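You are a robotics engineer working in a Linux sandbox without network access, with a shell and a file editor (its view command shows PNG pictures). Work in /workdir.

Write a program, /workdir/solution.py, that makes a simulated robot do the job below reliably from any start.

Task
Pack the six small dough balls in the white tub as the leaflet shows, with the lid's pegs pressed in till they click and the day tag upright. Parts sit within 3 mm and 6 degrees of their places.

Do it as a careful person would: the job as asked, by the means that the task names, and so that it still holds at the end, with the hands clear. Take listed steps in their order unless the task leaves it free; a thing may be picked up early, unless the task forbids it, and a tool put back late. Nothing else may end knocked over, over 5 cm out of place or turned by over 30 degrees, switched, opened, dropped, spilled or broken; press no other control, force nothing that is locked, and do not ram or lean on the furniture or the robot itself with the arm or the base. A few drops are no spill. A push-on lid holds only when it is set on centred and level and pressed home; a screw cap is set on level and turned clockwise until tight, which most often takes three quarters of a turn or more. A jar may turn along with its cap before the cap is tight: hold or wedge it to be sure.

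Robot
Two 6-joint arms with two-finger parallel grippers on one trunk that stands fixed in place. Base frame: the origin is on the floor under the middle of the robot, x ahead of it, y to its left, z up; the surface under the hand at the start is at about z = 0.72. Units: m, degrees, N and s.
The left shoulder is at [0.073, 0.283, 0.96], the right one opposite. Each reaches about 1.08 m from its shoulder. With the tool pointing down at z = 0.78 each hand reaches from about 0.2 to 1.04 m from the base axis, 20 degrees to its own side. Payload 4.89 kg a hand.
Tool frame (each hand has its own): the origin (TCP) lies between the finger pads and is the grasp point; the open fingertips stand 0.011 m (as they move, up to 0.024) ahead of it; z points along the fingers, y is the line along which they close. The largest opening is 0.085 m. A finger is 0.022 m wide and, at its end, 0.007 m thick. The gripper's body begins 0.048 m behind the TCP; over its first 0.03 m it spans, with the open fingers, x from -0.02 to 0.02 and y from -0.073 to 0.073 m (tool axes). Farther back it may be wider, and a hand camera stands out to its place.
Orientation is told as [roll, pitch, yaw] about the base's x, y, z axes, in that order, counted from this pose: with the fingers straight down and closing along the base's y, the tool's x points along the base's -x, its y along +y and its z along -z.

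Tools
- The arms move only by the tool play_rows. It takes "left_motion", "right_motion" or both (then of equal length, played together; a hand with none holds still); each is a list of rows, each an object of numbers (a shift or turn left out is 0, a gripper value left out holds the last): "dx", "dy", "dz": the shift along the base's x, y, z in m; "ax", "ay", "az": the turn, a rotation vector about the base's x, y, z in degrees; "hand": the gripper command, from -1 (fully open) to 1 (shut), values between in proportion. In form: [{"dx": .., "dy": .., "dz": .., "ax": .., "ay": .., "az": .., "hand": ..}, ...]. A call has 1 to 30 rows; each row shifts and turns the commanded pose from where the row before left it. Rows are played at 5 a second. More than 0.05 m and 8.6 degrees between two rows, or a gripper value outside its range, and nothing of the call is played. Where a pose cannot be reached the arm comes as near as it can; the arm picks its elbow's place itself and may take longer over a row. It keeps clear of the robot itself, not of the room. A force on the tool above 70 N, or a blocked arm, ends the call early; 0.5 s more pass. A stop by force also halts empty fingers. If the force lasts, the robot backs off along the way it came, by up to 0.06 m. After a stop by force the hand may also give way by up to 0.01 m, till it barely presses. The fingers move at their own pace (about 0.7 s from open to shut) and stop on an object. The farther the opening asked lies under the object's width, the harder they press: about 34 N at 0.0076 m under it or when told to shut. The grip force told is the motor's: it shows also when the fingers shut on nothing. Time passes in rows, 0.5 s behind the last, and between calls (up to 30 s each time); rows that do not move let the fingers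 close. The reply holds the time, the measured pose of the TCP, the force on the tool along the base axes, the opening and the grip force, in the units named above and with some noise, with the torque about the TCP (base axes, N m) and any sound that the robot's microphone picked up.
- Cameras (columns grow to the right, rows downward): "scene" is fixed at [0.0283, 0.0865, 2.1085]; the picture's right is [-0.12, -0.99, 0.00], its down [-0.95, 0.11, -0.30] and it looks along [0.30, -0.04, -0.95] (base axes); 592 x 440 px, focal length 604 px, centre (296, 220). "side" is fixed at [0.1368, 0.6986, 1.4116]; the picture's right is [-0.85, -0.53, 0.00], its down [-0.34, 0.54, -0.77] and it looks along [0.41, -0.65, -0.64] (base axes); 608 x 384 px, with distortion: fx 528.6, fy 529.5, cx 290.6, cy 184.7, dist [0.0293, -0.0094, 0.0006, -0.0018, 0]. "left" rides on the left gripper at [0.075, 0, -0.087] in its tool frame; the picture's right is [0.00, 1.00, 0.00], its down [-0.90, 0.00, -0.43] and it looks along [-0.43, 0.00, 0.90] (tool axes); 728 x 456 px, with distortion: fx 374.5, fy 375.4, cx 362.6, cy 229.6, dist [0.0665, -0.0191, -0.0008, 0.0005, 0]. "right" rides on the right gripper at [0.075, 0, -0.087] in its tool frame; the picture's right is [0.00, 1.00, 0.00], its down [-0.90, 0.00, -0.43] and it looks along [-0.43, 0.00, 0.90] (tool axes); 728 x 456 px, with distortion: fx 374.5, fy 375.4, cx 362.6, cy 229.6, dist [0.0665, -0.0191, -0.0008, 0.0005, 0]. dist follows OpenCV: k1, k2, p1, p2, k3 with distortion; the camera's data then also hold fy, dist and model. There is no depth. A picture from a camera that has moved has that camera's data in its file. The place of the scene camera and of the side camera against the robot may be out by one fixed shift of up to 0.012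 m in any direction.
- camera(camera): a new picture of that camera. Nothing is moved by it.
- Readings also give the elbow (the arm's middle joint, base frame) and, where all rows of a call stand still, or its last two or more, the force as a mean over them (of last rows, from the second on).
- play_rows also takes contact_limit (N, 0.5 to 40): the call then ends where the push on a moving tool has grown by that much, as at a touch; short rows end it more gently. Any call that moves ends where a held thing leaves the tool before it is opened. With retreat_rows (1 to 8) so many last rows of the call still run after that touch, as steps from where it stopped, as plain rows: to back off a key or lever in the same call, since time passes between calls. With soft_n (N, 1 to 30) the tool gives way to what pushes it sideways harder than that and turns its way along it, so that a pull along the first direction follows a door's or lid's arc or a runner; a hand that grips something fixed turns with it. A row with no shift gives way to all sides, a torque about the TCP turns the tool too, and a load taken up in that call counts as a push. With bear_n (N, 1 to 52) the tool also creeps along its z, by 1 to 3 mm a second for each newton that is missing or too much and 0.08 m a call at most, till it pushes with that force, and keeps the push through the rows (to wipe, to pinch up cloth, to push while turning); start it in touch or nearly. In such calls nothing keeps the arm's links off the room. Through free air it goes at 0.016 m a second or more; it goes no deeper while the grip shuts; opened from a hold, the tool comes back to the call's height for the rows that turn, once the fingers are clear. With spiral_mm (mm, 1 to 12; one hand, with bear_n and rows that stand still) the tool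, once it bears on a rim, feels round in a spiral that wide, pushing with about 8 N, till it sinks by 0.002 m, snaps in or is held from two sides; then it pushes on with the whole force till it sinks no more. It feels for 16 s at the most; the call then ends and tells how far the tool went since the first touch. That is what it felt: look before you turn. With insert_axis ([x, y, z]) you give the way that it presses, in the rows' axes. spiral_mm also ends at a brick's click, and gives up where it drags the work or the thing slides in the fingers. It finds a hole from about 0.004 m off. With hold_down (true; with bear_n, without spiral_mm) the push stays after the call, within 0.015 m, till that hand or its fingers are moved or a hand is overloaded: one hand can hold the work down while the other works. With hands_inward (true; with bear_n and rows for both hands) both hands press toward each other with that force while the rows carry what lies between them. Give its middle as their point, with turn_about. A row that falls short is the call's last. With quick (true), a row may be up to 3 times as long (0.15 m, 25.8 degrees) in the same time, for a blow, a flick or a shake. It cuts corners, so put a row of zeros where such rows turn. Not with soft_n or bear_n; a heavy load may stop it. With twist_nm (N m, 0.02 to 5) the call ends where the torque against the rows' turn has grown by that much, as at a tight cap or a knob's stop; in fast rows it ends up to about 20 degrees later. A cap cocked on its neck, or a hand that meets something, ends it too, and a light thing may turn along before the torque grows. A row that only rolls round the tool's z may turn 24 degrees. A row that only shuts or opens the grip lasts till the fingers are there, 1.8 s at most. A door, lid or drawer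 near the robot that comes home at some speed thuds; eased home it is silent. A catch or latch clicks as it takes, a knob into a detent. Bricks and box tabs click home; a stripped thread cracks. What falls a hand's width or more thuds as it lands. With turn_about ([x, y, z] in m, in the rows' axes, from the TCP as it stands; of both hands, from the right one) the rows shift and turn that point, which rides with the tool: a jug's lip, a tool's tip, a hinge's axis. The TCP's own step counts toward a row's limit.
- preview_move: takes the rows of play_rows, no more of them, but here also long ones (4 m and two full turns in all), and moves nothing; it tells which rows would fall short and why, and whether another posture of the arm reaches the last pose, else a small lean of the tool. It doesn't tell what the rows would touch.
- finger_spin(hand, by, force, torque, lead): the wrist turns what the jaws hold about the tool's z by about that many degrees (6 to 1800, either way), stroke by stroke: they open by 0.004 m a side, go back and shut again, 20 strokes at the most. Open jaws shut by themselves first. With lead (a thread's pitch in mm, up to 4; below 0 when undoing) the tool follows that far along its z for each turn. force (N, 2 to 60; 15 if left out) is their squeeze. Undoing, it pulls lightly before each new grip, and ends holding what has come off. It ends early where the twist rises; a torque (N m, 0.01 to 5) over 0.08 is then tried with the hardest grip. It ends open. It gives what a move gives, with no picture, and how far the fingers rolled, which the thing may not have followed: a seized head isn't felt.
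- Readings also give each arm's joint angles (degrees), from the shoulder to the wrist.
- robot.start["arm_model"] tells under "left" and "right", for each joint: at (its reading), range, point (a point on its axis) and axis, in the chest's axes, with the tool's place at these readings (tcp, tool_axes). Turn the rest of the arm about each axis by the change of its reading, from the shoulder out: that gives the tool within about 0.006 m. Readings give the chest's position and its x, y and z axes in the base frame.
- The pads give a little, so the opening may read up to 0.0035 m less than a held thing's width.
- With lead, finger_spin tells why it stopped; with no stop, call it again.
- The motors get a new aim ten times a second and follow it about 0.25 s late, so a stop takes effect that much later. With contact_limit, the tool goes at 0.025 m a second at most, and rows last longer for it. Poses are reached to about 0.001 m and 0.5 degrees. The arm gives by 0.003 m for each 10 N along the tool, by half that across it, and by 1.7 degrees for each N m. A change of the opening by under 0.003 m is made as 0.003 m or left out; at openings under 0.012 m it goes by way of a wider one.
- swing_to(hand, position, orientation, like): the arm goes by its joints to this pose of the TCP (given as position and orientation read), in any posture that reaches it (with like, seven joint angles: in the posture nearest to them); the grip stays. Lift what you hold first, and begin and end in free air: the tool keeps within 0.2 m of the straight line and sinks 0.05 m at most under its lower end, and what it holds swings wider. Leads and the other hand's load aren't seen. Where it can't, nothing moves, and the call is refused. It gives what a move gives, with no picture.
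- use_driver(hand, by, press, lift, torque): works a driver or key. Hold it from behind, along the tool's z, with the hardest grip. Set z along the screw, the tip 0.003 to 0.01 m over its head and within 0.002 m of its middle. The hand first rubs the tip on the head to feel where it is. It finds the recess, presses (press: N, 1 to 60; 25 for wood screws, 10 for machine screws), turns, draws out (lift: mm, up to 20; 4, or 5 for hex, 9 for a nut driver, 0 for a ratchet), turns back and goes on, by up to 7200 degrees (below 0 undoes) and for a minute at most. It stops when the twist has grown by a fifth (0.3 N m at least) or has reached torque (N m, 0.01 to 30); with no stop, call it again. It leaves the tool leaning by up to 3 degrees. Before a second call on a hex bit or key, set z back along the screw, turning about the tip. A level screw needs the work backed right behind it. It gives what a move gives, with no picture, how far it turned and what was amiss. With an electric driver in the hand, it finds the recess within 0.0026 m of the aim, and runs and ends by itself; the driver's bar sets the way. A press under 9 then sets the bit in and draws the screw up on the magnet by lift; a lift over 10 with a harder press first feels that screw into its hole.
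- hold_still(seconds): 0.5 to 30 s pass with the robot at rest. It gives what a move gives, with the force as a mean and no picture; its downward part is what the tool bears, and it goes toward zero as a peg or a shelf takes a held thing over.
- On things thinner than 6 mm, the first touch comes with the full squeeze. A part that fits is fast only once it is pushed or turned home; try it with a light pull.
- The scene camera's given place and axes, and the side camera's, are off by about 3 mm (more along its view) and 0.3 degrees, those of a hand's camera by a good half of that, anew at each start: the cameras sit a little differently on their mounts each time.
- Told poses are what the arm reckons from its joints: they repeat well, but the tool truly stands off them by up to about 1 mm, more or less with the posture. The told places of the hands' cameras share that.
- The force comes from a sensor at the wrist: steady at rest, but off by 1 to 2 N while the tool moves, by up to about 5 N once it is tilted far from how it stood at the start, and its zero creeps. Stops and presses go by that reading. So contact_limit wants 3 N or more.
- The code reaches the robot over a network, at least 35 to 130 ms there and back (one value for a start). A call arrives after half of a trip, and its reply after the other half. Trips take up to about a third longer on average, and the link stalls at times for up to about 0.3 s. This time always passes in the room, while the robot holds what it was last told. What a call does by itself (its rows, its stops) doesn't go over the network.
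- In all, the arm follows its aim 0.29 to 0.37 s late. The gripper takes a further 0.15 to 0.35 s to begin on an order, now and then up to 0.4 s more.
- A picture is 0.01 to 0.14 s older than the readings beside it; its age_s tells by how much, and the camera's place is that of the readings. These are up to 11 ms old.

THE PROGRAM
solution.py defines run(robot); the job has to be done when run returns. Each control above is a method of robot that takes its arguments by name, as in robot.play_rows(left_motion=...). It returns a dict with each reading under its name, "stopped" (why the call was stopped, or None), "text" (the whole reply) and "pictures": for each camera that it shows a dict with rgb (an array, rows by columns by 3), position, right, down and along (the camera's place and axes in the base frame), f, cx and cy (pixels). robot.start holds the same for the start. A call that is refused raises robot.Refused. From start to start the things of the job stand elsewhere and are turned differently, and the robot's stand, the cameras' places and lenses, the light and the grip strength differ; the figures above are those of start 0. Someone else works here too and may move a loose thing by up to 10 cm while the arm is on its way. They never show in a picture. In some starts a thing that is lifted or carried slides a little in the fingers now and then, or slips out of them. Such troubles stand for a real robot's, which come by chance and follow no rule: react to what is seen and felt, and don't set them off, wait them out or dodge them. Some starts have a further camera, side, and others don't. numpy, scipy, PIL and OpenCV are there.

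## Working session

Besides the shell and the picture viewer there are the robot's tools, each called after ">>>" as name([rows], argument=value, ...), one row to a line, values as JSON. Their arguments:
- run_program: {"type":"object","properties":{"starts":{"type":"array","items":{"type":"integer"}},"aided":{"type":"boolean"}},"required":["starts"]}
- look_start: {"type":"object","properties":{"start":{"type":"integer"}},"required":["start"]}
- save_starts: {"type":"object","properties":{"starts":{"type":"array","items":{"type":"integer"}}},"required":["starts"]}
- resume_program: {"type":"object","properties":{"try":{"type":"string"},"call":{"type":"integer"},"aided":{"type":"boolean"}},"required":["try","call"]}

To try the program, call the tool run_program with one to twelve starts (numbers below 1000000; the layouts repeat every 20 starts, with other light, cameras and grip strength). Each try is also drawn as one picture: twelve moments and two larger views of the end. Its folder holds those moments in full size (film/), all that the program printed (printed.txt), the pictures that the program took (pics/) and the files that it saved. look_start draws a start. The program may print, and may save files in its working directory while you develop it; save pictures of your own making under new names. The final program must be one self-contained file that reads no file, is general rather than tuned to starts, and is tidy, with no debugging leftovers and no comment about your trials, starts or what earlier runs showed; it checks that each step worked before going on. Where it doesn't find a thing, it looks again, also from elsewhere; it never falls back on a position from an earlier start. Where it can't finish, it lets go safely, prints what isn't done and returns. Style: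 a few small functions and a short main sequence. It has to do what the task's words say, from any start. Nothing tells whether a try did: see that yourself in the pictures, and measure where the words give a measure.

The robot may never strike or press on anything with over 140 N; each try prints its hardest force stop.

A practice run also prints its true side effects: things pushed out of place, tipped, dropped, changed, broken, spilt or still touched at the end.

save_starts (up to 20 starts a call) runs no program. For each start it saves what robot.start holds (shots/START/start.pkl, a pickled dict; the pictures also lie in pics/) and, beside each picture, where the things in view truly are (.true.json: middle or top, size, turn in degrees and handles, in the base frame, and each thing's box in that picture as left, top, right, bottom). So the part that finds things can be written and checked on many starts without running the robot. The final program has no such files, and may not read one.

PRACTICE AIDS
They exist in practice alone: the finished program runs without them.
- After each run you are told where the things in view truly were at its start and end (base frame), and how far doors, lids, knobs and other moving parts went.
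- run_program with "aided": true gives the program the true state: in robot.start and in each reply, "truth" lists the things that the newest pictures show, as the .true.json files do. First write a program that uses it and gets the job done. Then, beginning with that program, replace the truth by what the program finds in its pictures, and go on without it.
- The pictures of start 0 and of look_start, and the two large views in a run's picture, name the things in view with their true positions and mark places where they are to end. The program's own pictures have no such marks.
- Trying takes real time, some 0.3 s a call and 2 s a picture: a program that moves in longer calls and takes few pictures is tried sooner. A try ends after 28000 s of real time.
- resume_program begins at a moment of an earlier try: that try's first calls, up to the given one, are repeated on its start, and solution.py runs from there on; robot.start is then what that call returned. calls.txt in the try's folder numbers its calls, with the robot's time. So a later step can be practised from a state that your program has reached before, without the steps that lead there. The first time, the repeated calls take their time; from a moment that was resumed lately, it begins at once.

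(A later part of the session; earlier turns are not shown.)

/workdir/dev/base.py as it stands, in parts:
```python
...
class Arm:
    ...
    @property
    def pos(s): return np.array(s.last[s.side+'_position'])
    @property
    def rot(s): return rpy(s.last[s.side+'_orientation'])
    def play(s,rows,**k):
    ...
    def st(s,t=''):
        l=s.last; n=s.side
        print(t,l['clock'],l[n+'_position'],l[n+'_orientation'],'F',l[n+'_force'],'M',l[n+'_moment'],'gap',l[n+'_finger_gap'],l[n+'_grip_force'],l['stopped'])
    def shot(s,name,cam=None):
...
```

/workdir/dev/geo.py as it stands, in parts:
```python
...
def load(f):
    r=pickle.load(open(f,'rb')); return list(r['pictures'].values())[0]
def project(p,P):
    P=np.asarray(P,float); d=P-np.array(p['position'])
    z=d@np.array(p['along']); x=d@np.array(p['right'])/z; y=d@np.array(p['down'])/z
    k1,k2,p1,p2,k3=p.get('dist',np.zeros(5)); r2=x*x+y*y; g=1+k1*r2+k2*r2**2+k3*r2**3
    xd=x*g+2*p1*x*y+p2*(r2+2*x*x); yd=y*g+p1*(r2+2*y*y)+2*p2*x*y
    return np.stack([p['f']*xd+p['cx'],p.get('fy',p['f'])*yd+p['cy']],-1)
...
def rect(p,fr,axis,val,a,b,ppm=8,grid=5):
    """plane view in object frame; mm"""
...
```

View /workdir/pics/a.png

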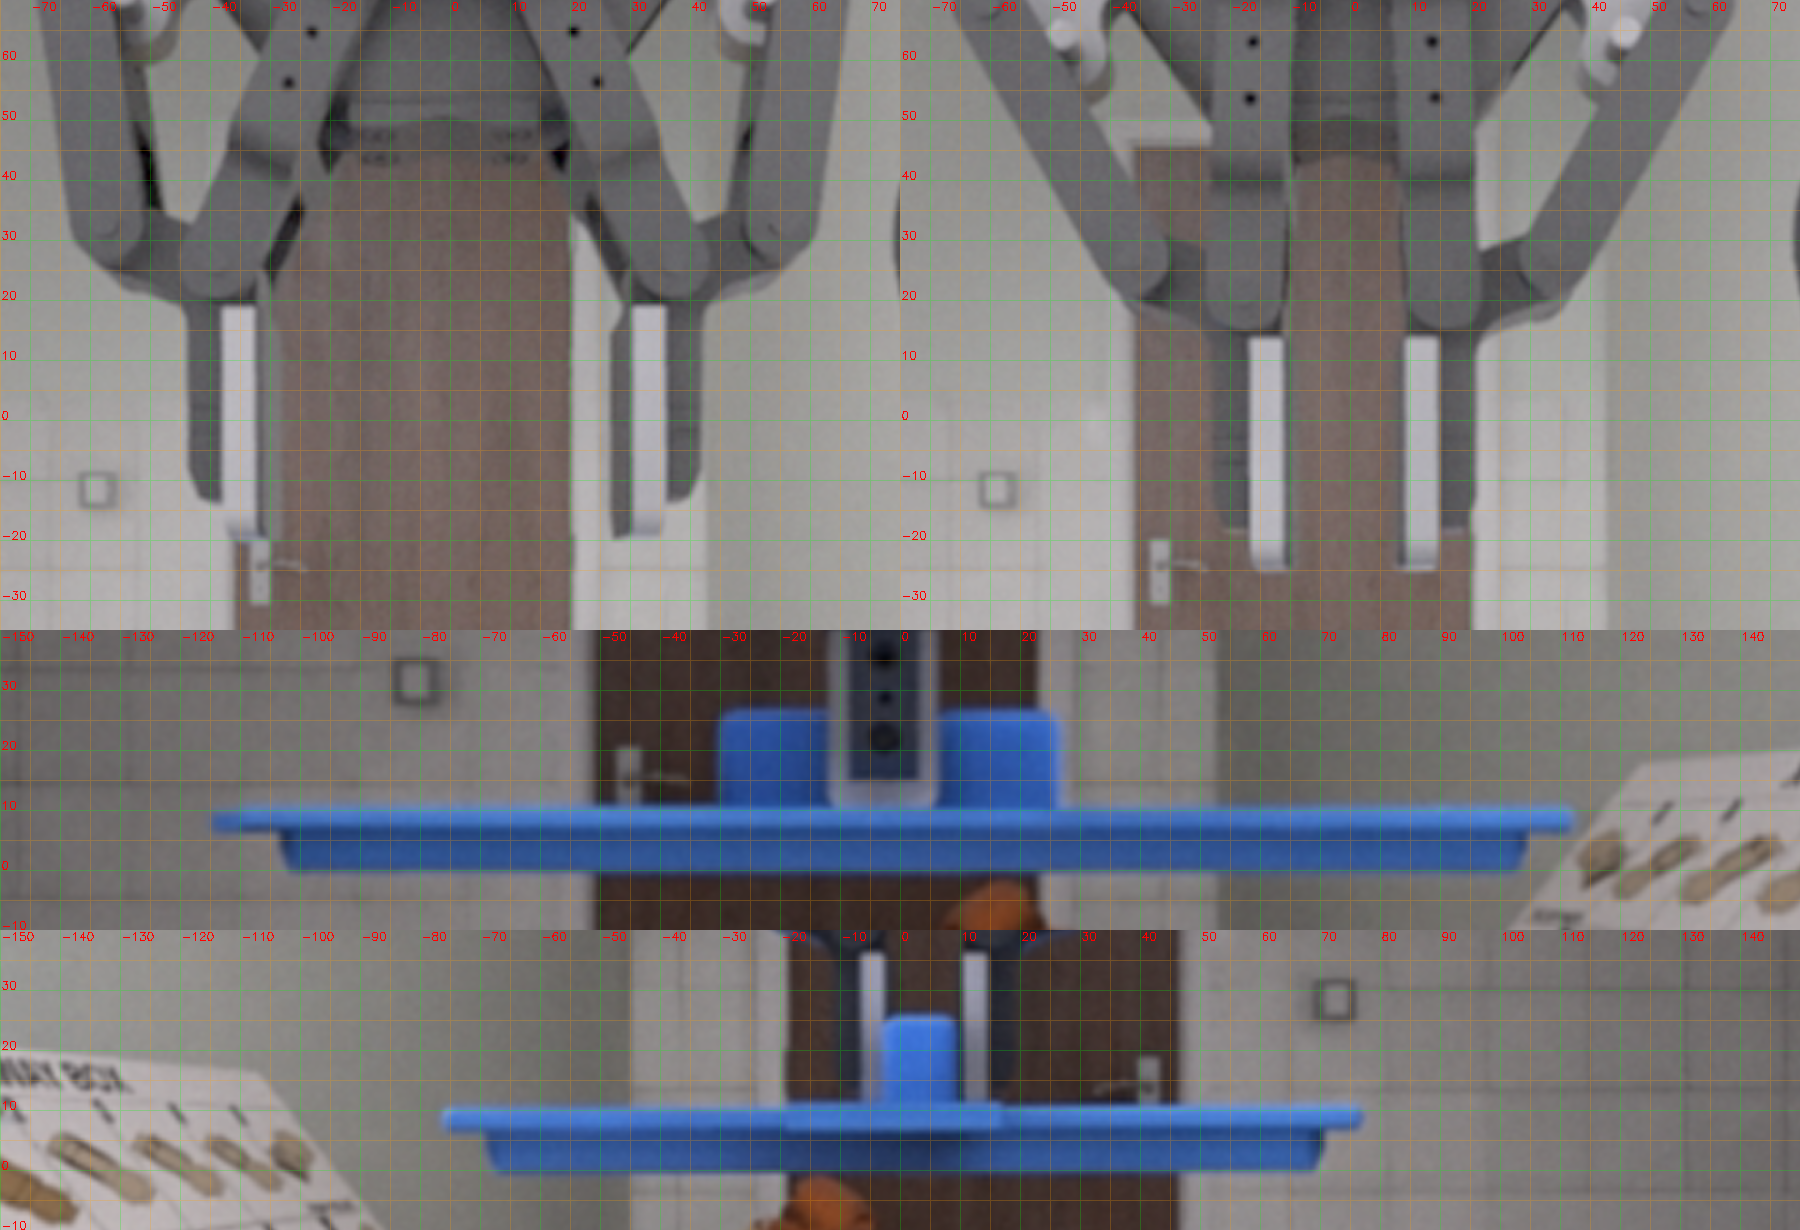

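```bash
cd /workdir; cat > dev/v0.py <<'E'
import numpy as np, cv2, pickle, itertools
from scipy.spatial.transform import Rotation as Rot
from scipy.optimize import least_squares
from scipy.ndimage import map_coordinates
TABLE=720.
def pose(x=0,y=0,z=0,yaw=0,pitch=0,roll=0):
    T=np.eye(4); T[:3,:3]=Rot.from_euler('xyz',[roll,pitch,yaw],degrees=True).as_matrix(); T[:3,3]=x,y,z; return T
def put(T,P): return P@T[:3,:3].T+T[:3,3]
def box(x,y,z,r=0):
    if not r: return np.array(list(itertools.product(x,y,z)),float)
    inner=box(*[(a+r,b-r) for a,b in (x,y,z)])
    d=np.array([v for v in itertools.product((-1,0,1),repeat=3) if any(v)],float); d/=np.linalg.norm(d,axis=1)[:,None]
    return (inner[:,None]+r*d).reshape(-1,3)
def ring(r,z,x=0,y=0):
    a=np.linspace(0,2*np.pi,32,endpoint=False); return np.c_[x+r*np.cos(a),y+r*np.sin(a),np.full(32,z)]
def pm(a): return (-a,a)
WHITE=(1/3,1/3,1/3); BLUE=(-1,0,1); RED=(1,-1,0); YELLOW=(0,1,-1); DOUGH=(1,0,-1)
def fingers(gap):
    tip=24.5-13.5*(gap/85)**3
    out=[]
    for s in (-1,1):
        h=gap/2
        out+= [box(pm(11),(s*h,s*(h+7)),(tip-38,tip)), box(pm(8),(s*h,s*(h+13)),(tip-38,tip-6)),
               np.r_[box(pm(15),(s*h,s*(h+14)),(tip-39,tip-39)),box(pm(12),(s*(h+32),)*2,(tip-44,)*2),box(pm(20),(0 if gap<30 else s*8,s*73),(-70,-60))]]
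    return out
class View:
    def __init__(s,reply,cam,fix=None):
        p=reply['pictures'][cam]; s.p=p; s.rgb=p['rgb']; s.cam=cam
        s.told=np.eye(4); s.told[:3,:3]=Rot.from_matrix(np.c_[p['right'],p['down'],p['along']]).as_matrix(); s.told[:3,3]=np.array(p['position'])*1000
        s.f=np.array([p['f'],p.get('fy',p['f'])]); s.c=np.array([p['cx'],p['cy']])-0.5; s.dist=p.get('dist',np.zeros(5))
        s.T=s.told@(np.eye(4) if fix is None else fix)
        s.blind=np.zeros(s.rgb.shape[:2],np.uint8)
        if cam in('left','right'):
            o=reply[cam+'_orientation']; s.tool=pose(*np.array(reply[cam+'_position'])*1000,*o[::-1])@pose(pitch=180)
            for c in fingers(reply[cam+'_finger_gap']*1000):
                P=put(s.tool,c); q=s.flat(P); i=cv2.convexHull(q.astype(np.float32),returnPoints=False).ravel()
                Q=np.concatenate([np.linspace(a,b,8) for a,b in zip(P[i],np.roll(P[i],-1,0))])
                cv2.fillPoly(s.blind,[s.project(Q).round().astype(np.int32)],1)
            s.blind=cv2.dilate(s.blind,np.ones((15,15),np.uint8))
        s.ch={}
    def flat(s,P,T=None):
        T=s.T if T is None else T
        c=(P-T[:3,3])@T[:3,:3]; return c[...,:2]/np.maximum(c[...,2:],1)
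    def project(s,P,T=None):
        q=s.flat(P,T); x,y=q[...,0],q[...,1]; k1,k2,p1,p2,_=s.dist; r2=np.minimum(x*x+y*y,2); g=1+k1*r2+k2*r2*r2
        return np.stack([x*g+2*p1*x*y+p2*(r2+2*x*x),y*g+p1*(r2+2*y*y)+2*p2*x*y],-1)*s.f+s.c
    def channel(s,w):
        if w not in s.ch: s.ch[w]=cv2.GaussianBlur(s.rgb.astype(np.float32)@np.float32(w),(0,0),0.7)
        return s.ch[w]
    def clear(s,uv):
        h,w=s.blind.shape; i=np.clip(uv.round().astype(int),0,[w-1,h-1])
        return (uv>4).all(-1)&(uv<[w-5,h-5]).all(-1)&(s.blind[i[...,1],i[...,0]]==0)
def outline(view,shape,T):
    pts,nor,hulls,own=[],[],[],[]
    solids=shape['solids']
    for k,c in enumerate(solids+shape.get('holes',[])):
        q=view.flat(put(T,c))*view.f; i=cv2.convexHull(q.astype(np.float32),returnPoints=False).ravel()
        c,q=c[i],q[i]; e=np.roll(q,-1,0)-q; L=np.maximum(np.linalg.norm(e,axis=1),1e-6); n=np.c_[e[:,1],-e[:,0]]/L[:,None]
        if k<len(solids): hulls.append((n,(n*q).sum(1)))
        at=np.arange(1.5,L.sum(),3.); j=np.searchsorted(np.cumsum(L),at); t=((at-np.cumsum(L)[j])/L[j]+1)[:,None]
        pts.append(c[j]*(1-t)+np.roll(c,-1,0)[j]*t); nor.append(n[j]*(1 if k<len(solids) else -1)); own.append(np.full(len(j),k))
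    pts,nor,own=map(np.concatenate,(pts,nor,own))
    W=put(T,pts); probe=view.flat(W)*view.f+2*nor; keep=view.clear(view.project(W))
    for n,d in hulls: keep&=~((probe@n.T<d).all(1)&(own<len(solids)))
    for b in shape.get('always',[]): keep|=(own==b)&view.clear(view.project(W))
    return pts[keep],nor[keep],own[keep]
def edges(view,shape,T,reach):
    P,n,own=outline(view,shape,T); uv=view.project(put(T,P))
    s=np.arange(-reach-1,reach+1.1,.5); g=uv[:,None]+s[:,None]*n[:,None]
    prof=map_coordinates(view.channel(shape['colour']),[g[...,1],g[...,0]],order=1,mode='nearest')
    d=(prof[:,:-2]-prof[:,2:])*view.clear(g)[:,1:-1]; s=s[1:-1]
    k=np.clip((d*(1-.4*(s/reach)**2)).argmax(1),1,len(s)-2); r=np.arange(len(P))
    a,b,c=d[r,k-1],d[r,k],d[r,k+1]
    ok=(b>5)&(b>=a)&(b>=c)&(a>0)&(c>0)
    off=s[k]+.25*(a-c)/np.minimum(a-2*b+c,-1e-3)
    return dict(P=P[ok],n=n[ok],uv=(uv+off[:,None]*n)[ok],w=np.minimum(b[ok]/20,1),off=off[ok],own=own[ok],total=len(P))
def bundle(items,fix=np.eye(4),reaches=(14,8,4,2.5,2),cal=True,verbose=True):
    """items: [(views,shape,T,free)]"""
    Ts=[i[2] for i in items]
    for reach in reaches:
        for it in items:
            for v in it[0]: v.T=v.told@fix
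        M=[[edges(v,it[1],T,reach) for v in it[0]] for it,T in zip(items,Ts)]
        def unpack(x):
            F=fix@pose(*x[:6]) if cal else fix; o=6; out=[]
            for it,T in zip(items,Ts):
                d=np.zeros(6); d[it[3]]=x[o:o+len(it[3])]; o+=len(it[3]); out.append(T@pose(*d))
            return F,out
        def res(x):
            F,out=unpack(x)
            return np.concatenate([m['w']*((v.project(put(T,m['P']),v.told@F)-m['uv'])*m['n']).sum(1) for it,T,ms in zip(items,out,M) for v,m in zip(it[0],ms)]+[x[:6]*.1])
        r=least_squares(res,np.zeros(6+sum(len(i[3]) for i in items)),loss='cauchy',f_scale=reach/4)
        fix,Ts=unpack(r.x)
    for it in items:
        for v in it[0]: v.T=v.told@fix
    if verbose: print('mad',np.median(abs(r.fun)).round(3),'fix',vec(fix),[vec(T) for T in Ts])
    return fix,Ts
def vec(T): return np.r_[T[:3,3],Rot.from_matrix(T[:3,:3]).as_euler('xyz',degrees=True)[::-1]].round(2).tolist()
def draw(v,items,sc=2,reach=3):
    im=cv2.resize(v.rgb[:,:,::-1],None,fx=sc,fy=sc,interpolation=cv2.INTER_CUBIC)
    cs,_=cv2.findContours(cv2.resize(v.blind,None,fx=sc,fy=sc),cv2.RETR_LIST,cv2.CHAIN_APPROX_SIMPLE); cv2.drawContours(im,cs,-1,(255,0,255),1)
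    for sh,T in items:
        P,n,_=outline(v,sh,T)
        for u in (v.project(put(T,P))+.5)*sc: cv2.circle(im,tuple(u.astype(int)),1,(0,0,255),-1)
        for u in (edges(v,sh,T,reach)['uv']+.5)*sc: cv2.circle(im,tuple(u.astype(int)),1,(0,255,0),-1)
    return im
def V(f,cam=None,fix=None):
    r=pickle.load(open(f,'rb')); return View(r,cam or list(r['pictures'])[0],fix)
def aspic(v):
    p=dict(v.p); p.update(position=v.T[:3,3]/1000,right=v.T[:3,0],down=v.T[:3,1],along=v.T[:3,2]); return p
E
cat > dev/c1.py <<'E'
import sys; sys.path.insert(0,'dev')
from v0 import *
d='runs/003_start0/'
TUB=dict(colour=WHITE,solids=[box(pm(111),pm(76),(52,52)),box(pm(136),pm(16),(52,52))],holes=[ring(4.6,52,s*124) for s in(-1,1)])
LID=dict(colour=BLUE,solids=[box(pm(111),pm(76),(7,11),1),box(pm(136),pm(16),(7,11))])
tv=[V(d+f't{i}.pkl') for i in [0,1,2,3,4,5,6]]; lv=[V(d+f'l{i}.pkl') for i in range(3)]
T=pose(543,-37.5,720,-93); L=pose(480,-286,720,-2)
for v in tv: bundle([([v],TUB,T,[0,1,2,3])],cal=False)
fix,(T,)=bundle([(tv,TUB,T,[0,1,3])])
for v in tv: bundle([([v],TUB,T,[0,1,2,3])],fix,cal=False)
for v in lv: bundle([([v],LID,L,[0,1,2,3])],fix,cal=False)
_,(L,)=bundle([(lv,LID,L,[0,1,2,3])],fix,cal=False)
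pickle.dump((fix,T,L),open('dev/c1.pkl','wb'))
cv2.imwrite('pics/a.png',np.vstack([np.hstack([draw(v,[(TUB,T),(LID,L)],1.3) for v in r]) for r in (tv[:2],tv[2:4],[tv[6],lv[0]])]))
E
python dev/c1.py
```

```text
Traceback (most recent call last):
  File "/workdir/dev/c1.py", line 6, in <module>
    tv=[V(d+f't{i}.pkl') for i in [0,1,2,3,4,5,6]]; lv=[V(d+f'l{i}.pkl') for i in range(3)]
        ~^^^^^^^^^^^^^^^
  File "/workdir/dev/v0.py", line 108, in V
    r=pickle.load(open(f,'rb')); return View(r,cam or list(r['pictures'])[0],fix)
                                        ~~~~^^^^^^^^^^^^^^^^^^^^^^^^^^^^^^^^^^^^^
  File "/workdir/dev/v0.py", line 34, in __init__
    o=reply[cam+'_orientation']; s.tool=pose(*np.array(reply[cam+'_position'])*1000,*o[::-1])@pose(pitch=180)
      ~~~~~^^^^^^^^^^^^^^^^^^^^
KeyError: 'right_orientation'
```

View /workdir/pics/a.png

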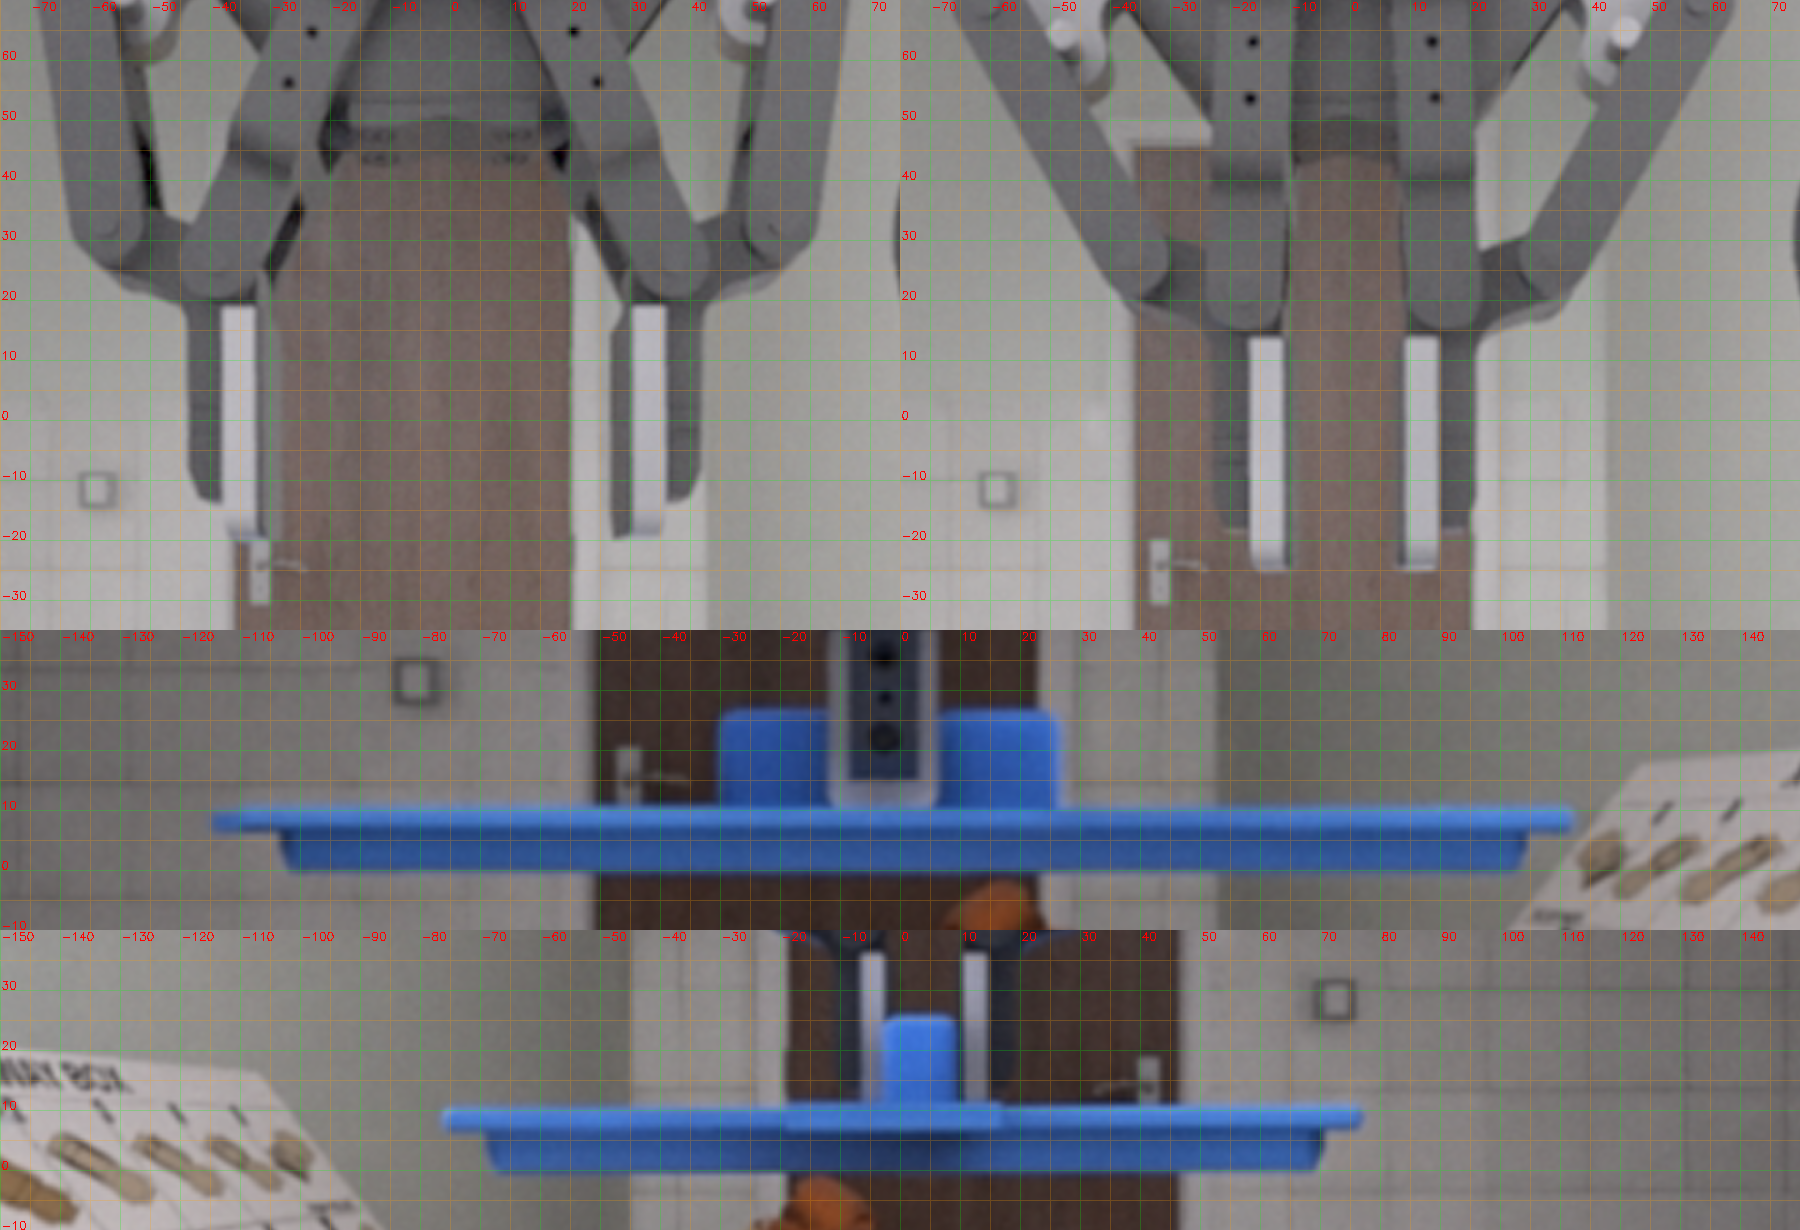

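```bash
cd /workdir; python - <<'E'
import sys; sys.path.insert(0,'dev')
from v0 import *
r=pickle.load(open('runs/003_start0/t0.pkl','rb')); print(r.keys(), r['text'])
for s in range(0,20,2):
    r=pickle.load(open(f'shots/{s}/start.pkl','rb'))
    for c in ['left','right']:
        v=View(r,c); print(s,c,vec(np.linalg.inv(v.tool)@v.told),v.f,v.c,v.rgb.shape,v.dist, r[c+'_orientation'])
E
```

```text
dict_keys(['stopped', 'text', 'taken', 'pictures']) taken
0 left [74.8, -0.1, -88.0, 90.04, 0.14, -25.37] [374.5 375.4] [362.1 229.1] (456, 728, 3) [ 0.0665 -0.0191 -0.0008  0.0005  0.    ] [0.0, 0.0, 0.0]
0 right [74.9, -0.4, -87.5, 90.03, 0.15, -25.34] [374.5 375.4] [362.1 229.1] (456, 728, 3) [ 0.0665 -0.0191 -0.0008  0.0005  0.    ] [0.0, 0.0, 0.0]
2 left [74.8, -0.35, -87.9, 90.04, -0.11, -25.36] [374.5 375.4] [362.1 229.1] (456, 728, 3) [ 0.0665 -0.0191 -0.0008  0.0005  0.    ] [0.1, 0.0, 0.0]
2 right [75.4, 0.2, -87.6, 89.98, -0.06, -25.42] [374.5 375.4] [362.1 229.1] (456, 728, 3) [ 0.0665 -0.0191 -0.0008  0.0005  0.    ] [0.0, 0.0, 0.0]
4 left [76.9, 0.0, -87.4, 90.0, -0.03, -25.47] [374.5 375.4] [362.1 229.1] (456, 728, 3) [ 0.0665 -0.0191 -0.0008  0.0005  0.    ] [0.0, 0.0, 0.0]
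4 right [74.8, 0.23, -87.5, 89.99, 0.01, -25.48] [374.5 375.4] [362.1 229.1] (456, 728, 3) [ 0.0665 -0.0191 -0.0008  0.0005  0.    ] [0.0, 0.0, 0.1]
6 left [74.7, 0.0, -87.6, 89.98, -0.07, -25.43] [374.5 375.4] [362.1 229.1] (456, 728, 3) [ 0.0665 -0.0191 -0.0008  0.0005  0.    ] [0.0, 0.0, 0.0]
6 right [74.95, 0.0, -87.53, 89.99, -0.08, -25.46] [374.5 375.4] [362.1 229.1] (456, 728, 3) [ 0.0665 -0.0191 -0.0008  0.0005  0.    ] [0.0, -0.1, 0.0]
8 left [74.8, -0.4, -88.0, 90.03, 0.07, -25.54] [374.5 375.4] [362.1 229.1] (456, 728, 3) [ 0.0665 -0.0191 -0.0008  0.0005  0.    ] [0.0, 0.0, 0.0]
8 right [75.4, -0.28, -87.3, 89.97, 0.03, -25.59] [374.5 375.4] [362.1 229.1] (456, 728, 3) [ 0.0665 -0.0191 -0.0008  0.0005  0.    ] [0.1, 0.0, -0.1]
10 left [75.4, -0.03, -87.8, 89.99, -0.0, -25.47] [374.5 375.4] [362.1 229.1] (456, 728, 3) [ 0.0665 -0.0191 -0.0008  0.0005  0.    ] [0.0, 0.0, -0.1]
10 right [75.45, 0.39, -87.37, 90.02, -0.08, -25.45] [374.5 375.4] [362.1 229.1] (456, 728, 3) [ 0.0665 -0.0191 -0.0008  0.0005  0.    ] [0.1, 0.1, -0.2]
12 left [75.25, 0.15, -87.97, 90.03, -0.08, -25.52] [374.5 375.4] [362.1 229.1] (456, 728, 3) [ 0.0665 -0.0191 -0.0008  0.0005  0.    ] [-0.1, 0.1, 0.0]
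12 right [74.8, 0.3, -87.3, 90.05, -0.09, -25.52] [374.5 375.4] [362.1 229.1] (456, 728, 3) [ 0.0665 -0.0191 -0.0008  0.0005  0.    ] [0.0, 0.0, 0.0]
14 left [74.9, -0.2, -87.7, 89.99, -0.02, -25.48] [374.5 375.4] [362.1 229.1] (456, 728, 3) [ 0.0665 -0.0191 -0.0008  0.0005  0.    ] [0.0, 0.0, 0.0]
14 right [75.4, -0.33, -87.8, 90.02, -0.01, -25.44] [374.5 375.4] [362.1 229.1] (456, 728, 3) [ 0.0665 -0.0191 -0.0008  0.0005  0.    ] [0.2, 0.0, 0.2]
16 left [75.15, -0.33, -87.63, 90.05, -0.03, -25.44] [374.5 375.4] [362.1 229.1] (456, 728, 3) [ 0.0665 -0.0191 -0.0008  0.0005  0.    ] [0.0, -0.1, -0.1]
16 right [75.05, 0.3, -87.63, 90.03, -0.08, -25.44] [374.5 375.4] [362.1 229.1] (456, 728, 3) [ 0.0665 -0.0191 -0.0008  0.0005  0.    ] [0.0, -0.1, 0.0]
18 left [75.0, 0.1, -87.5, 89.93, 0.02, -25.48] [374.5 375.4] [362.1 229.1] (456, 728, 3) [ 0.0665 -0.0191 -0.0008  0.0005  0.    ] [0.0, 0.0, 0.0]
18 right [75.1, -0.3, -87.7, 89.89, -0.01, -25.5] [374.5 375.4] [362.1 229.1] (456, 728, 3) [ 0.0665 -0.0191 -0.0008  0.0005  0.    ] [0.0, 0.0, 0.0]
```

```bash
cd /workdir; python - <<'E'
s=open('dev/v0.py').read()
s=s.replace("def __init__(s,reply,cam,fix=None):","def __init__(s,reply,cam,fix=None,gap=85):")
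s=s.replace("o=reply[cam+'_orientation']; s.tool=pose(*np.array(reply[cam+'_position'])*1000,*o[::-1])@pose(pitch=180)","s.tool=s.told@np.linalg.inv(pose(74.9,-0.4,-87.5,90.03,0.15,-25.34))")
s=s.replace("fingers(reply[cam+'_finger_gap']*1000)","fingers(gap)")
s=s.replace("def V(f,cam=None,fix=None):","def V(f,cam=None,fix=None,gap=85):").replace("[0],fix)","[0],fix,gap)")
open('dev/v0.py','w').write(s)
E
python dev/c1.py
```

```text
mad 0.105 fix [0.0, 0.0, 0.0, 0.0, 0.0, 0.0] [[540.03, -37.42, 719.23, -93.38, 0.0, 0.0]]
mad 0.103 fix [0.0, 0.0, 0.0, 0.0, 0.0, 0.0] [[542.62, -38.56, 719.39, -93.38, 0.0, 0.0]]
mad 0.091 fix [0.0, 0.0, 0.0, 0.0, 0.0, 0.0] [[544.09, -37.12, 719.55, -93.34, 0.0, 0.0]]
mad 0.101 fix [0.0, 0.0, 0.0, 0.0, 0.0, 0.0] [[541.18, -38.74, 719.39, -93.42, 0.0, 0.0]]
mad 0.076 fix [0.0, 0.0, 0.0, 0.0, 0.0, 0.0] [[541.74, -34.84, 719.1, -93.35, 0.0, 0.0]]
mad 0.108 fix [0.0, 0.0, 0.0, 0.0, 0.0, 0.0] [[540.42, -36.2, 718.94, -93.38, 0.0, 0.0]]
mad 0.128 fix [0.0, 0.0, 0.0, 0.0, 0.0, 0.0] [[540.3, -37.67, 719.35, -93.38, 0.0, 0.0]]
mad 0.198 fix [-2.11, 1.65, 0.15, -2.2, 0.94, -0.12] [[542.12, -37.13, 720.0, -90.97, 0.0, 0.0]]
mad 0.082 fix [-2.11, 1.65, 0.15, -2.2, 0.94, -0.12] [[541.99, -37.05, 719.95, -90.97, 0.0, 0.0]]
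mad 0.123 fix [-2.11, 1.65, 0.15, -2.2, 0.94, -0.12] [[542.12, -36.55, 720.09, -90.97, 0.0, 0.0]]
mad 0.122 fix [-2.11, 1.65, 0.15, -2.2, 0.94, -0.12] [[542.14, -37.0, 720.31, -90.92, 0.0, 0.0]]
mad 0.093 fix [-2.11, 1.65, 0.15, -2.2, 0.94, -0.12] [[542.07, -37.11, 720.16, -91.02, 0.0, 0.0]]
mad 0.092 fix [-2.11, 1.65, 0.15, -2.2, 0.94, -0.12] [[542.29, -37.05, 719.8, -90.95, 0.0, 0.0]]
mad 0.078 fix [-2.11, 1.65, 0.15, -2.2, 0.94, -0.12] [[542.15, -37.26, 719.68, -90.94, 0.0, 0.0]]
mad 0.093 fix [-2.11, 1.65, 0.15, -2.2, 0.94, -0.12] [[542.16, -37.21, 720.04, -90.99, 0.0, 0.0]]
mad 0.073 fix [-2.11, 1.65, 0.15, -2.2, 0.94, -0.12] [[479.66, -284.95, 720.08, -0.11, 0.0, 0.0]]
mad 0.06 fix [-2.11, 1.65, 0.15, -2.2, 0.94, -0.12] [[479.7, -285.0, 719.36, -0.13, 0.0, 0.0]]
mad 0.108 fix [-2.11, 1.65, 0.15, -2.2, 0.94, -0.12] [[479.56, -285.13, 719.8, -0.1, 0.0, 0.0]]
mad 0.135 fix [-2.11, 1.65, 0.15, -2.2, 0.94, -0.12] [[479.58, -285.02, 719.85, -0.1, 0.0, 0.0]]
```

```bash
cd /workdir; python - <<'E'
s=open('dev/v0.py').read()
s=s.replace("+[x[:6]*.1])","+[np.r_[F[:3,3]/2,Rot.from_matrix(F[:3,:3]).as_rotvec(degrees=True)/.2]*.1]*30)")
open('dev/v0.py','w').write(s)
s=open('dev/c1.py').read()
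s=s.replace("for v in tv: bundle([([v],TUB,T,[0,1,2,3])],cal=False)\n","").replace("for i in [0,1,2,3,4,5,6]]","for i in [0,1,2,3,4,5,6,8,9,10,11,12]]")
open('dev/c1.py','w').write(s)
E
python dev/c1.py; cat > dev/c2.py <<'E'
import sys; sys.path.insert(0,'dev')
from v0 import *
from geo import rect,frame
fix,T,L=pickle.load(open('dev/c1.pkl','rb'))
d='runs/003_start0/'
def P(n,d=d): return aspic(V(d+n+'.pkl',fix=fix))
def F(T): return (T[:3,:3],(T[:3,3]-[0,0,720])/1000)
def tile(ims,W=1800):
    rows=[[]]
    for i in ims:
        if sum(j.shape[1] for j in rows[-1])+i.shape[1]>W: rows.append([])
        rows[-1].append(i)
    out=[]
    for r in rows:
        h=max(i.shape[0] for i in r); R=np.hstack([np.pad(i,((0,h-i.shape[0]),(0,0),(0,0))) for i in r]); out.append(np.pad(R,((0,4),(0,W-R.shape[1]),(0,0))))
    return np.vstack(out)
if __name__=='__main__':
    f=F(T)
    cv2.imwrite('pics/a.png',tile([
     rect(P('t9'),f,'v',-94,(-30,30),(-5,40),10), rect(P('t9'),f,'z',28,(-30,30),(-100,-70),10), rect(P('t6'),f,'z',28,(-30,30),(-100,-70),10),
     rect(P('t7'),f,'v',66,(-55,-15),(0,56),10), rect(P('t7'),f,'v',72,(-55,-15),(0,56),10), rect(P('t11'),f,'z',52,(95,145),(-25,25),10),rect(P('t10'),f,'u',107,(-20,20),(0,56),10),
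     rect(P('t10'),f,'u',136,(-25,25),(25,56),10)]))
E
python dev/c2.py
```

```text
mad 0.174 fix [0.16, 1.55, 0.07, -0.32, 0.13, -0.12] [[542.12, -37.1, 720.0, -93.01, 0.0, 0.0]]
mad 0.077 fix [0.16, 1.55, 0.07, -0.32, 0.13, -0.12] [[541.99, -36.94, 720.03, -93.03, 0.0, 0.0]]
mad 0.077 fix [0.16, 1.55, 0.07, -0.32, 0.13, -0.12] [[542.14, -36.44, 720.17, -93.03, 0.0, 0.0]]
mad 0.077 fix [0.16, 1.55, 0.07, -0.32, 0.13, -0.12] [[542.1, -36.91, 720.38, -92.98, 0.0, 0.0]]
mad 0.077 fix [0.16, 1.55, 0.07, -0.32, 0.13, -0.12] [[542.12, -37.05, 720.23, -93.09, 0.0, 0.0]]
mad 0.064 fix [0.16, 1.55, 0.07, -0.32, 0.13, -0.12] [[542.23, -37.0, 719.84, -93.0, 0.0, 0.0]]
mad 0.064 fix [0.16, 1.55, 0.07, -0.32, 0.13, -0.12] [[542.07, -37.22, 719.77, -93.0, 0.0, 0.0]]
mad 0.077 fix [0.16, 1.55, 0.07, -0.32, 0.13, -0.12] [[542.14, -37.17, 720.11, -93.04, 0.0, 0.0]]
mad 0.077 fix [0.16, 1.55, 0.07, -0.32, 0.13, -0.12] [[542.3, -37.13, 719.97, -93.07, 0.0, 0.0]]
mad 0.094 fix [0.16, 1.55, 0.07, -0.32, 0.13, -0.12] [[542.3, -37.36, 719.79, -93.05, 0.0, 0.0]]
mad 0.079 fix [0.16, 1.55, 0.07, -0.32, 0.13, -0.12] [[542.03, -37.18, 719.98, -92.93, 0.0, 0.0]]
mad 0.077 fix [0.16, 1.55, 0.07, -0.32, 0.13, -0.12] [[542.03, -37.08, 719.93, -92.96, 0.0, 0.0]]
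mad 0.064 fix [0.16, 1.55, 0.07, -0.32, 0.13, -0.12] [[542.25, -37.28, 720.35, -93.08, 0.0, 0.0]]
mad 0.064 fix [0.16, 1.55, 0.07, -0.32, 0.13, -0.12] [[479.56, -284.88, 720.15, -2.16, 0.0, 0.0]]
mad 0.062 fix [0.16, 1.55, 0.07, -0.32, 0.13, -0.12] [[479.79, -285.04, 719.45, -2.19, 0.0, 0.0]]
mad 0.077 fix [0.16, 1.55, 0.07, -0.32, 0.13, -0.12] [[479.64, -285.21, 719.88, -2.16, 0.0, 0.0]]
mad 0.13 fix [0.16, 1.55, 0.07, -0.32, 0.13, -0.12] [[479.58, -285.04, 719.97, -2.16, 0.0, 0.0]]
```

View /workdir/pics/a.png

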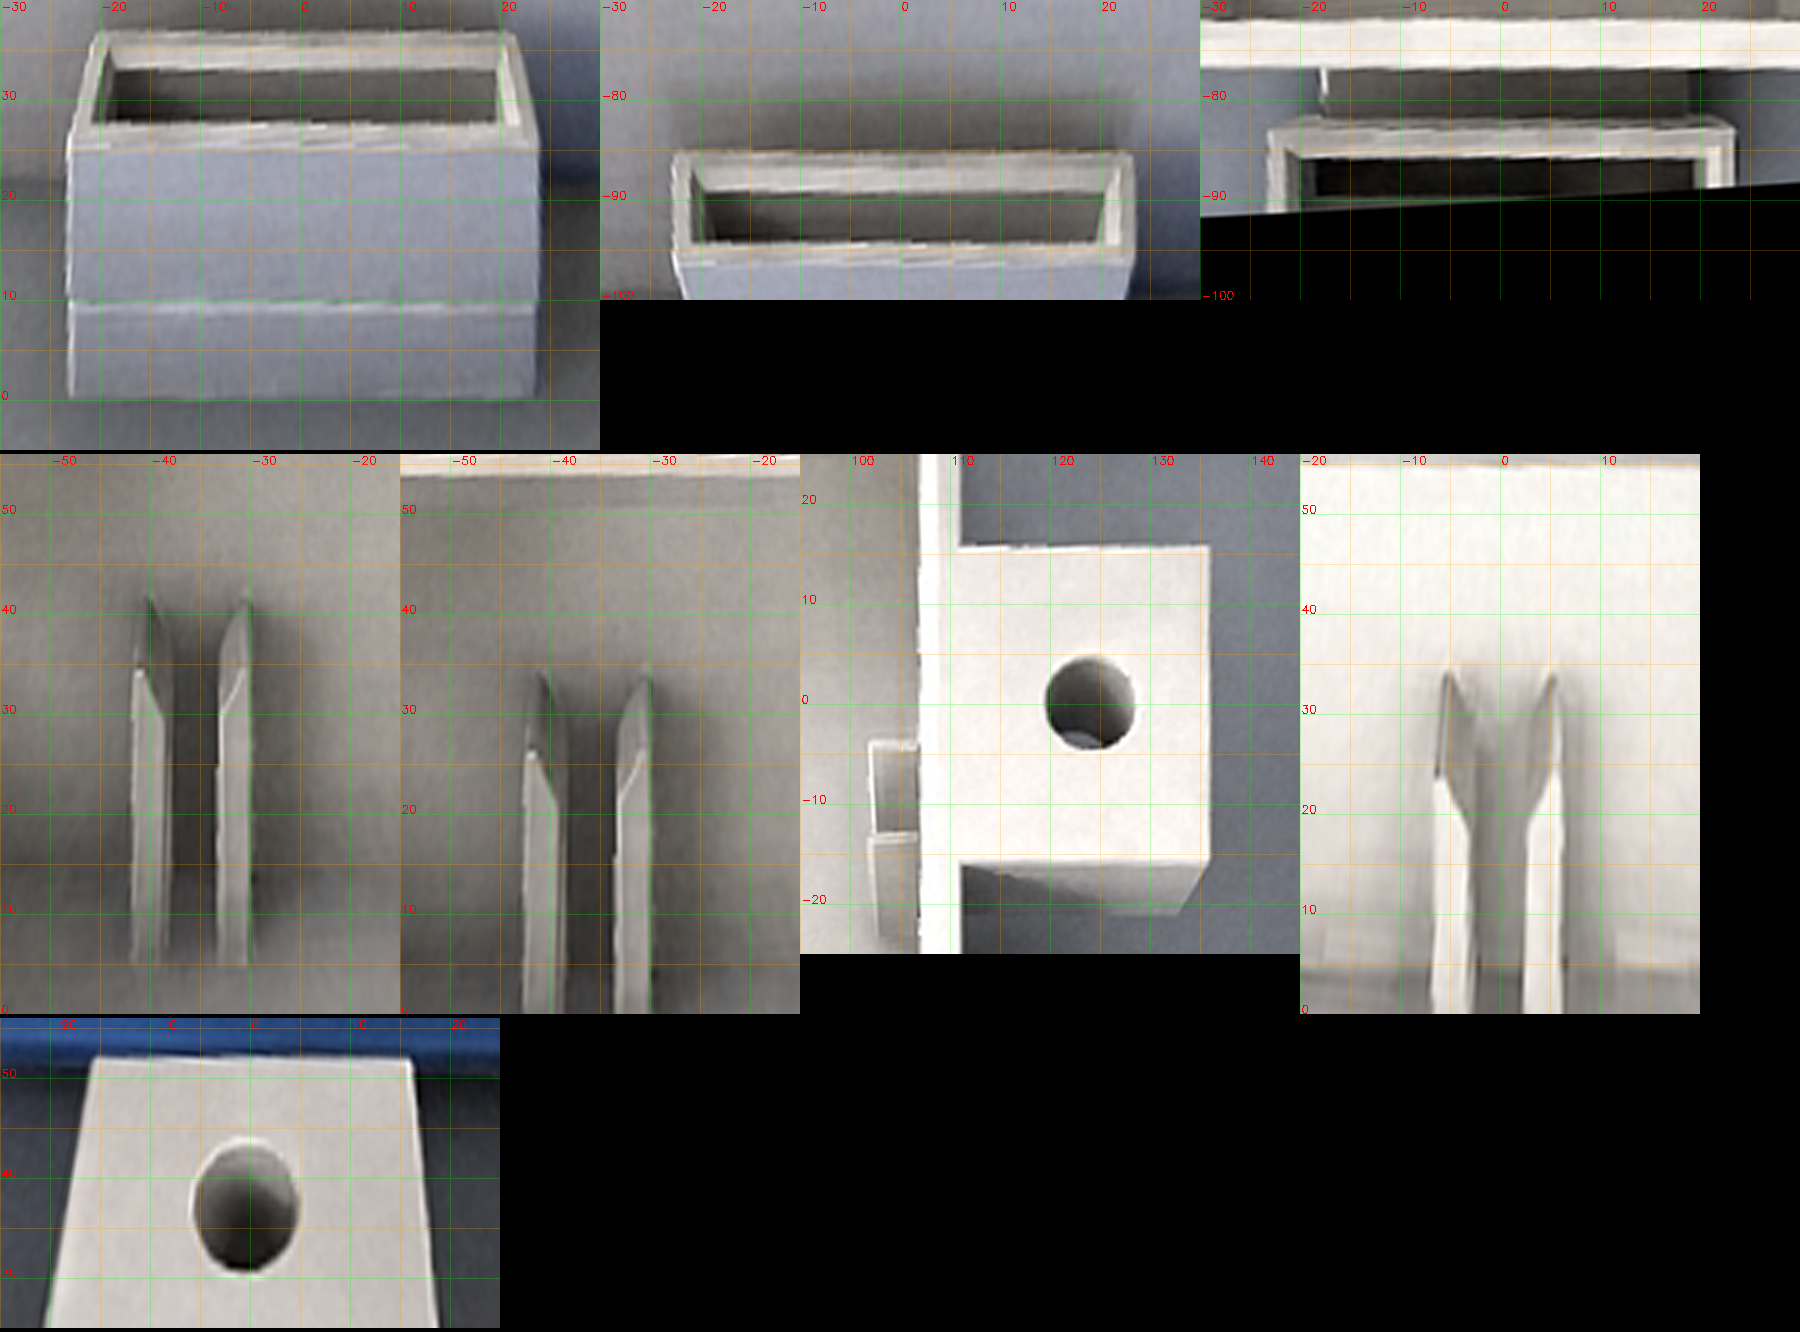

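```bash
cd /workdir; cat > dev/c3.py <<'E'
from c2 import *
def DIV(l): return dict(colour=BLUE,solids=[box(pm(l),pm(2),(0,34),.7)])
PEG=dict(colour=RED,solids=[np.r_[ring(9,16),ring(9,30.5),ring(8,31.5)]])
TAG=dict(colour=YELLOW,solids=[box(pm(20),pm(2),(14,46),.7)])
dv=[V(d+f'd{i}.pkl',fix=fix) for i in range(3)]; pv=[V(d+f'p{i}.pkl',fix=fix) for i in range(3)]
out={}
for n,vs,sh,T0 in [('long',dv,DIV(106.5),pose(393,-35,726,-91)),('s1',dv,DIV(71.5),pose(357,-34,726,-91)),('s2',dv,DIV(71.5),pose(321,-34,726,-91)),('peg',pv,PEG,pose(282,-245,725,-86)),('tag',pv,TAG,pose(286,-299,725,-86))]:
    print(n); fr=[0,1] if n=='peg' else [0,1,3]
    for v in vs: bundle([([v],sh,T0,fr)],fix,cal=False,reaches=(6,4,2,2))
    out[n]=bundle([(vs,sh,T0,fr+[2])],fix,cal=False,reaches=(6,4,2,2))[1][0]; out[n][2,3]=720
d2='runs/002_start0/'
cv2.imwrite('pics/a.png',tile([rect(P('div2',d2),F(out['s2']),'v',-2,(-90,90),(-5,45),6), rect(P('div1',d2),F(out['long']),'v',-2,(0,115),(-5,45),6),
 rect(P('peg1',d2),F(out['peg']),'v',0,(-60,85),(-10,60),7), rect(P('l0'),F(L),'z',32,(-40,40),(-25,25),7),rect(P('l0'),F(L),'z',11,(100,145),(-25,25),10), rect(P('l2'),F(L),'z',11,(100,145),(-25,25),10),
 rect(P('p1'),F(out['peg']),'z',36.5,(-20,20),(-25,25),10)]))
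E
python dev/c3.py
```

```text
long
mad 0.077 fix [0.16, 1.55, 0.07, -0.32, 0.13, -0.12] [[392.8, -34.88, 726.0, -90.54, 0.0, 0.0]]
mad 0.077 fix [0.16, 1.55, 0.07, -0.32, 0.13, -0.12] [[392.77, -34.13, 726.0, -90.57, 0.0, 0.0]]
mad 0.077 fix [0.16, 1.55, 0.07, -0.32, 0.13, -0.12] [[392.83, -32.54, 726.0, -90.49, 0.0, 0.0]]
mad 0.105 fix [0.16, 1.55, 0.07, -0.32, 0.13, -0.12] [[392.8, -34.29, 726.01, -90.53, 0.0, 0.0]]
s1
mad 0.064 fix [0.16, 1.55, 0.07, -0.32, 0.13, -0.12] [[356.59, -33.41, 726.0, -90.51, 0.0, 0.0]]
mad 0.077 fix [0.16, 1.55, 0.07, -0.32, 0.13, -0.12] [[356.76, -34.0, 726.0, -90.53, 0.0, 0.0]]
mad 0.062 fix [0.16, 1.55, 0.07, -0.32, 0.13, -0.12] [[356.73, -33.96, 726.0, -90.47, 0.0, 0.0]]
mad 0.08 fix [0.16, 1.55, 0.07, -0.32, 0.13, -0.12] [[356.66, -33.97, 726.29, -90.51, 0.0, 0.0]]
s2
mad 0.062 fix [0.16, 1.55, 0.07, -0.32, 0.13, -0.12] [[320.38, -33.46, 726.0, -90.45, 0.0, 0.0]]
mad 0.077 fix [0.16, 1.55, 0.07, -0.32, 0.13, -0.12] [[320.68, -33.66, 726.0, -90.52, 0.0, 0.0]]
mad 0.062 fix [0.16, 1.55, 0.07, -0.32, 0.13, -0.12] [[320.61, -33.67, 726.0, -90.47, 0.0, 0.0]]
mad 0.1 fix [0.16, 1.55, 0.07, -0.32, 0.13, -0.12] [[320.6, -33.62, 726.46, -90.51, 0.0, 0.0]]
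peg
mad 0.064 fix [0.16, 1.55, 0.07, -0.32, 0.13, -0.12] [[281.25, -244.73, 725.0, -86.0, 0.0, 0.0]]
mad 0.064 fix [0.16, 1.55, 0.07, -0.32, 0.13, -0.12] [[281.37, -244.35, 725.0, -86.0, 0.0, 0.0]]
mad 0.064 fix [0.16, 1.55, 0.07, -0.32, 0.13, -0.12] [[281.38, -244.33, 725.0, -86.0, 0.0, 0.0]]
mad 0.064 fix [0.16, 1.55, 0.07, -0.32, 0.13, -0.12] [[281.34, -244.36, 724.97, -86.0, 0.0, 0.0]]
tag
mad 0.064 fix [0.16, 1.55, 0.07, -0.32, 0.13, -0.12] [[285.58, -296.42, 725.0, -85.83, 0.0, 0.0]]
mad 0.064 fix [0.16, 1.55, 0.07, -0.32, 0.13, -0.12] [[285.49, -298.21, 725.0, -85.5, 0.0, 0.0]]
mad 0.064 fix [0.16, 1.55, 0.07, -0.32, 0.13, -0.12] [[285.63, -298.45, 725.0, -85.52, 0.0, 0.0]]
mad 0.075 fix [0.16, 1.55, 0.07, -0.32, 0.13, -0.12] [[285.63, -298.28, 724.67, -85.5, 0.0, 0.0]]
```

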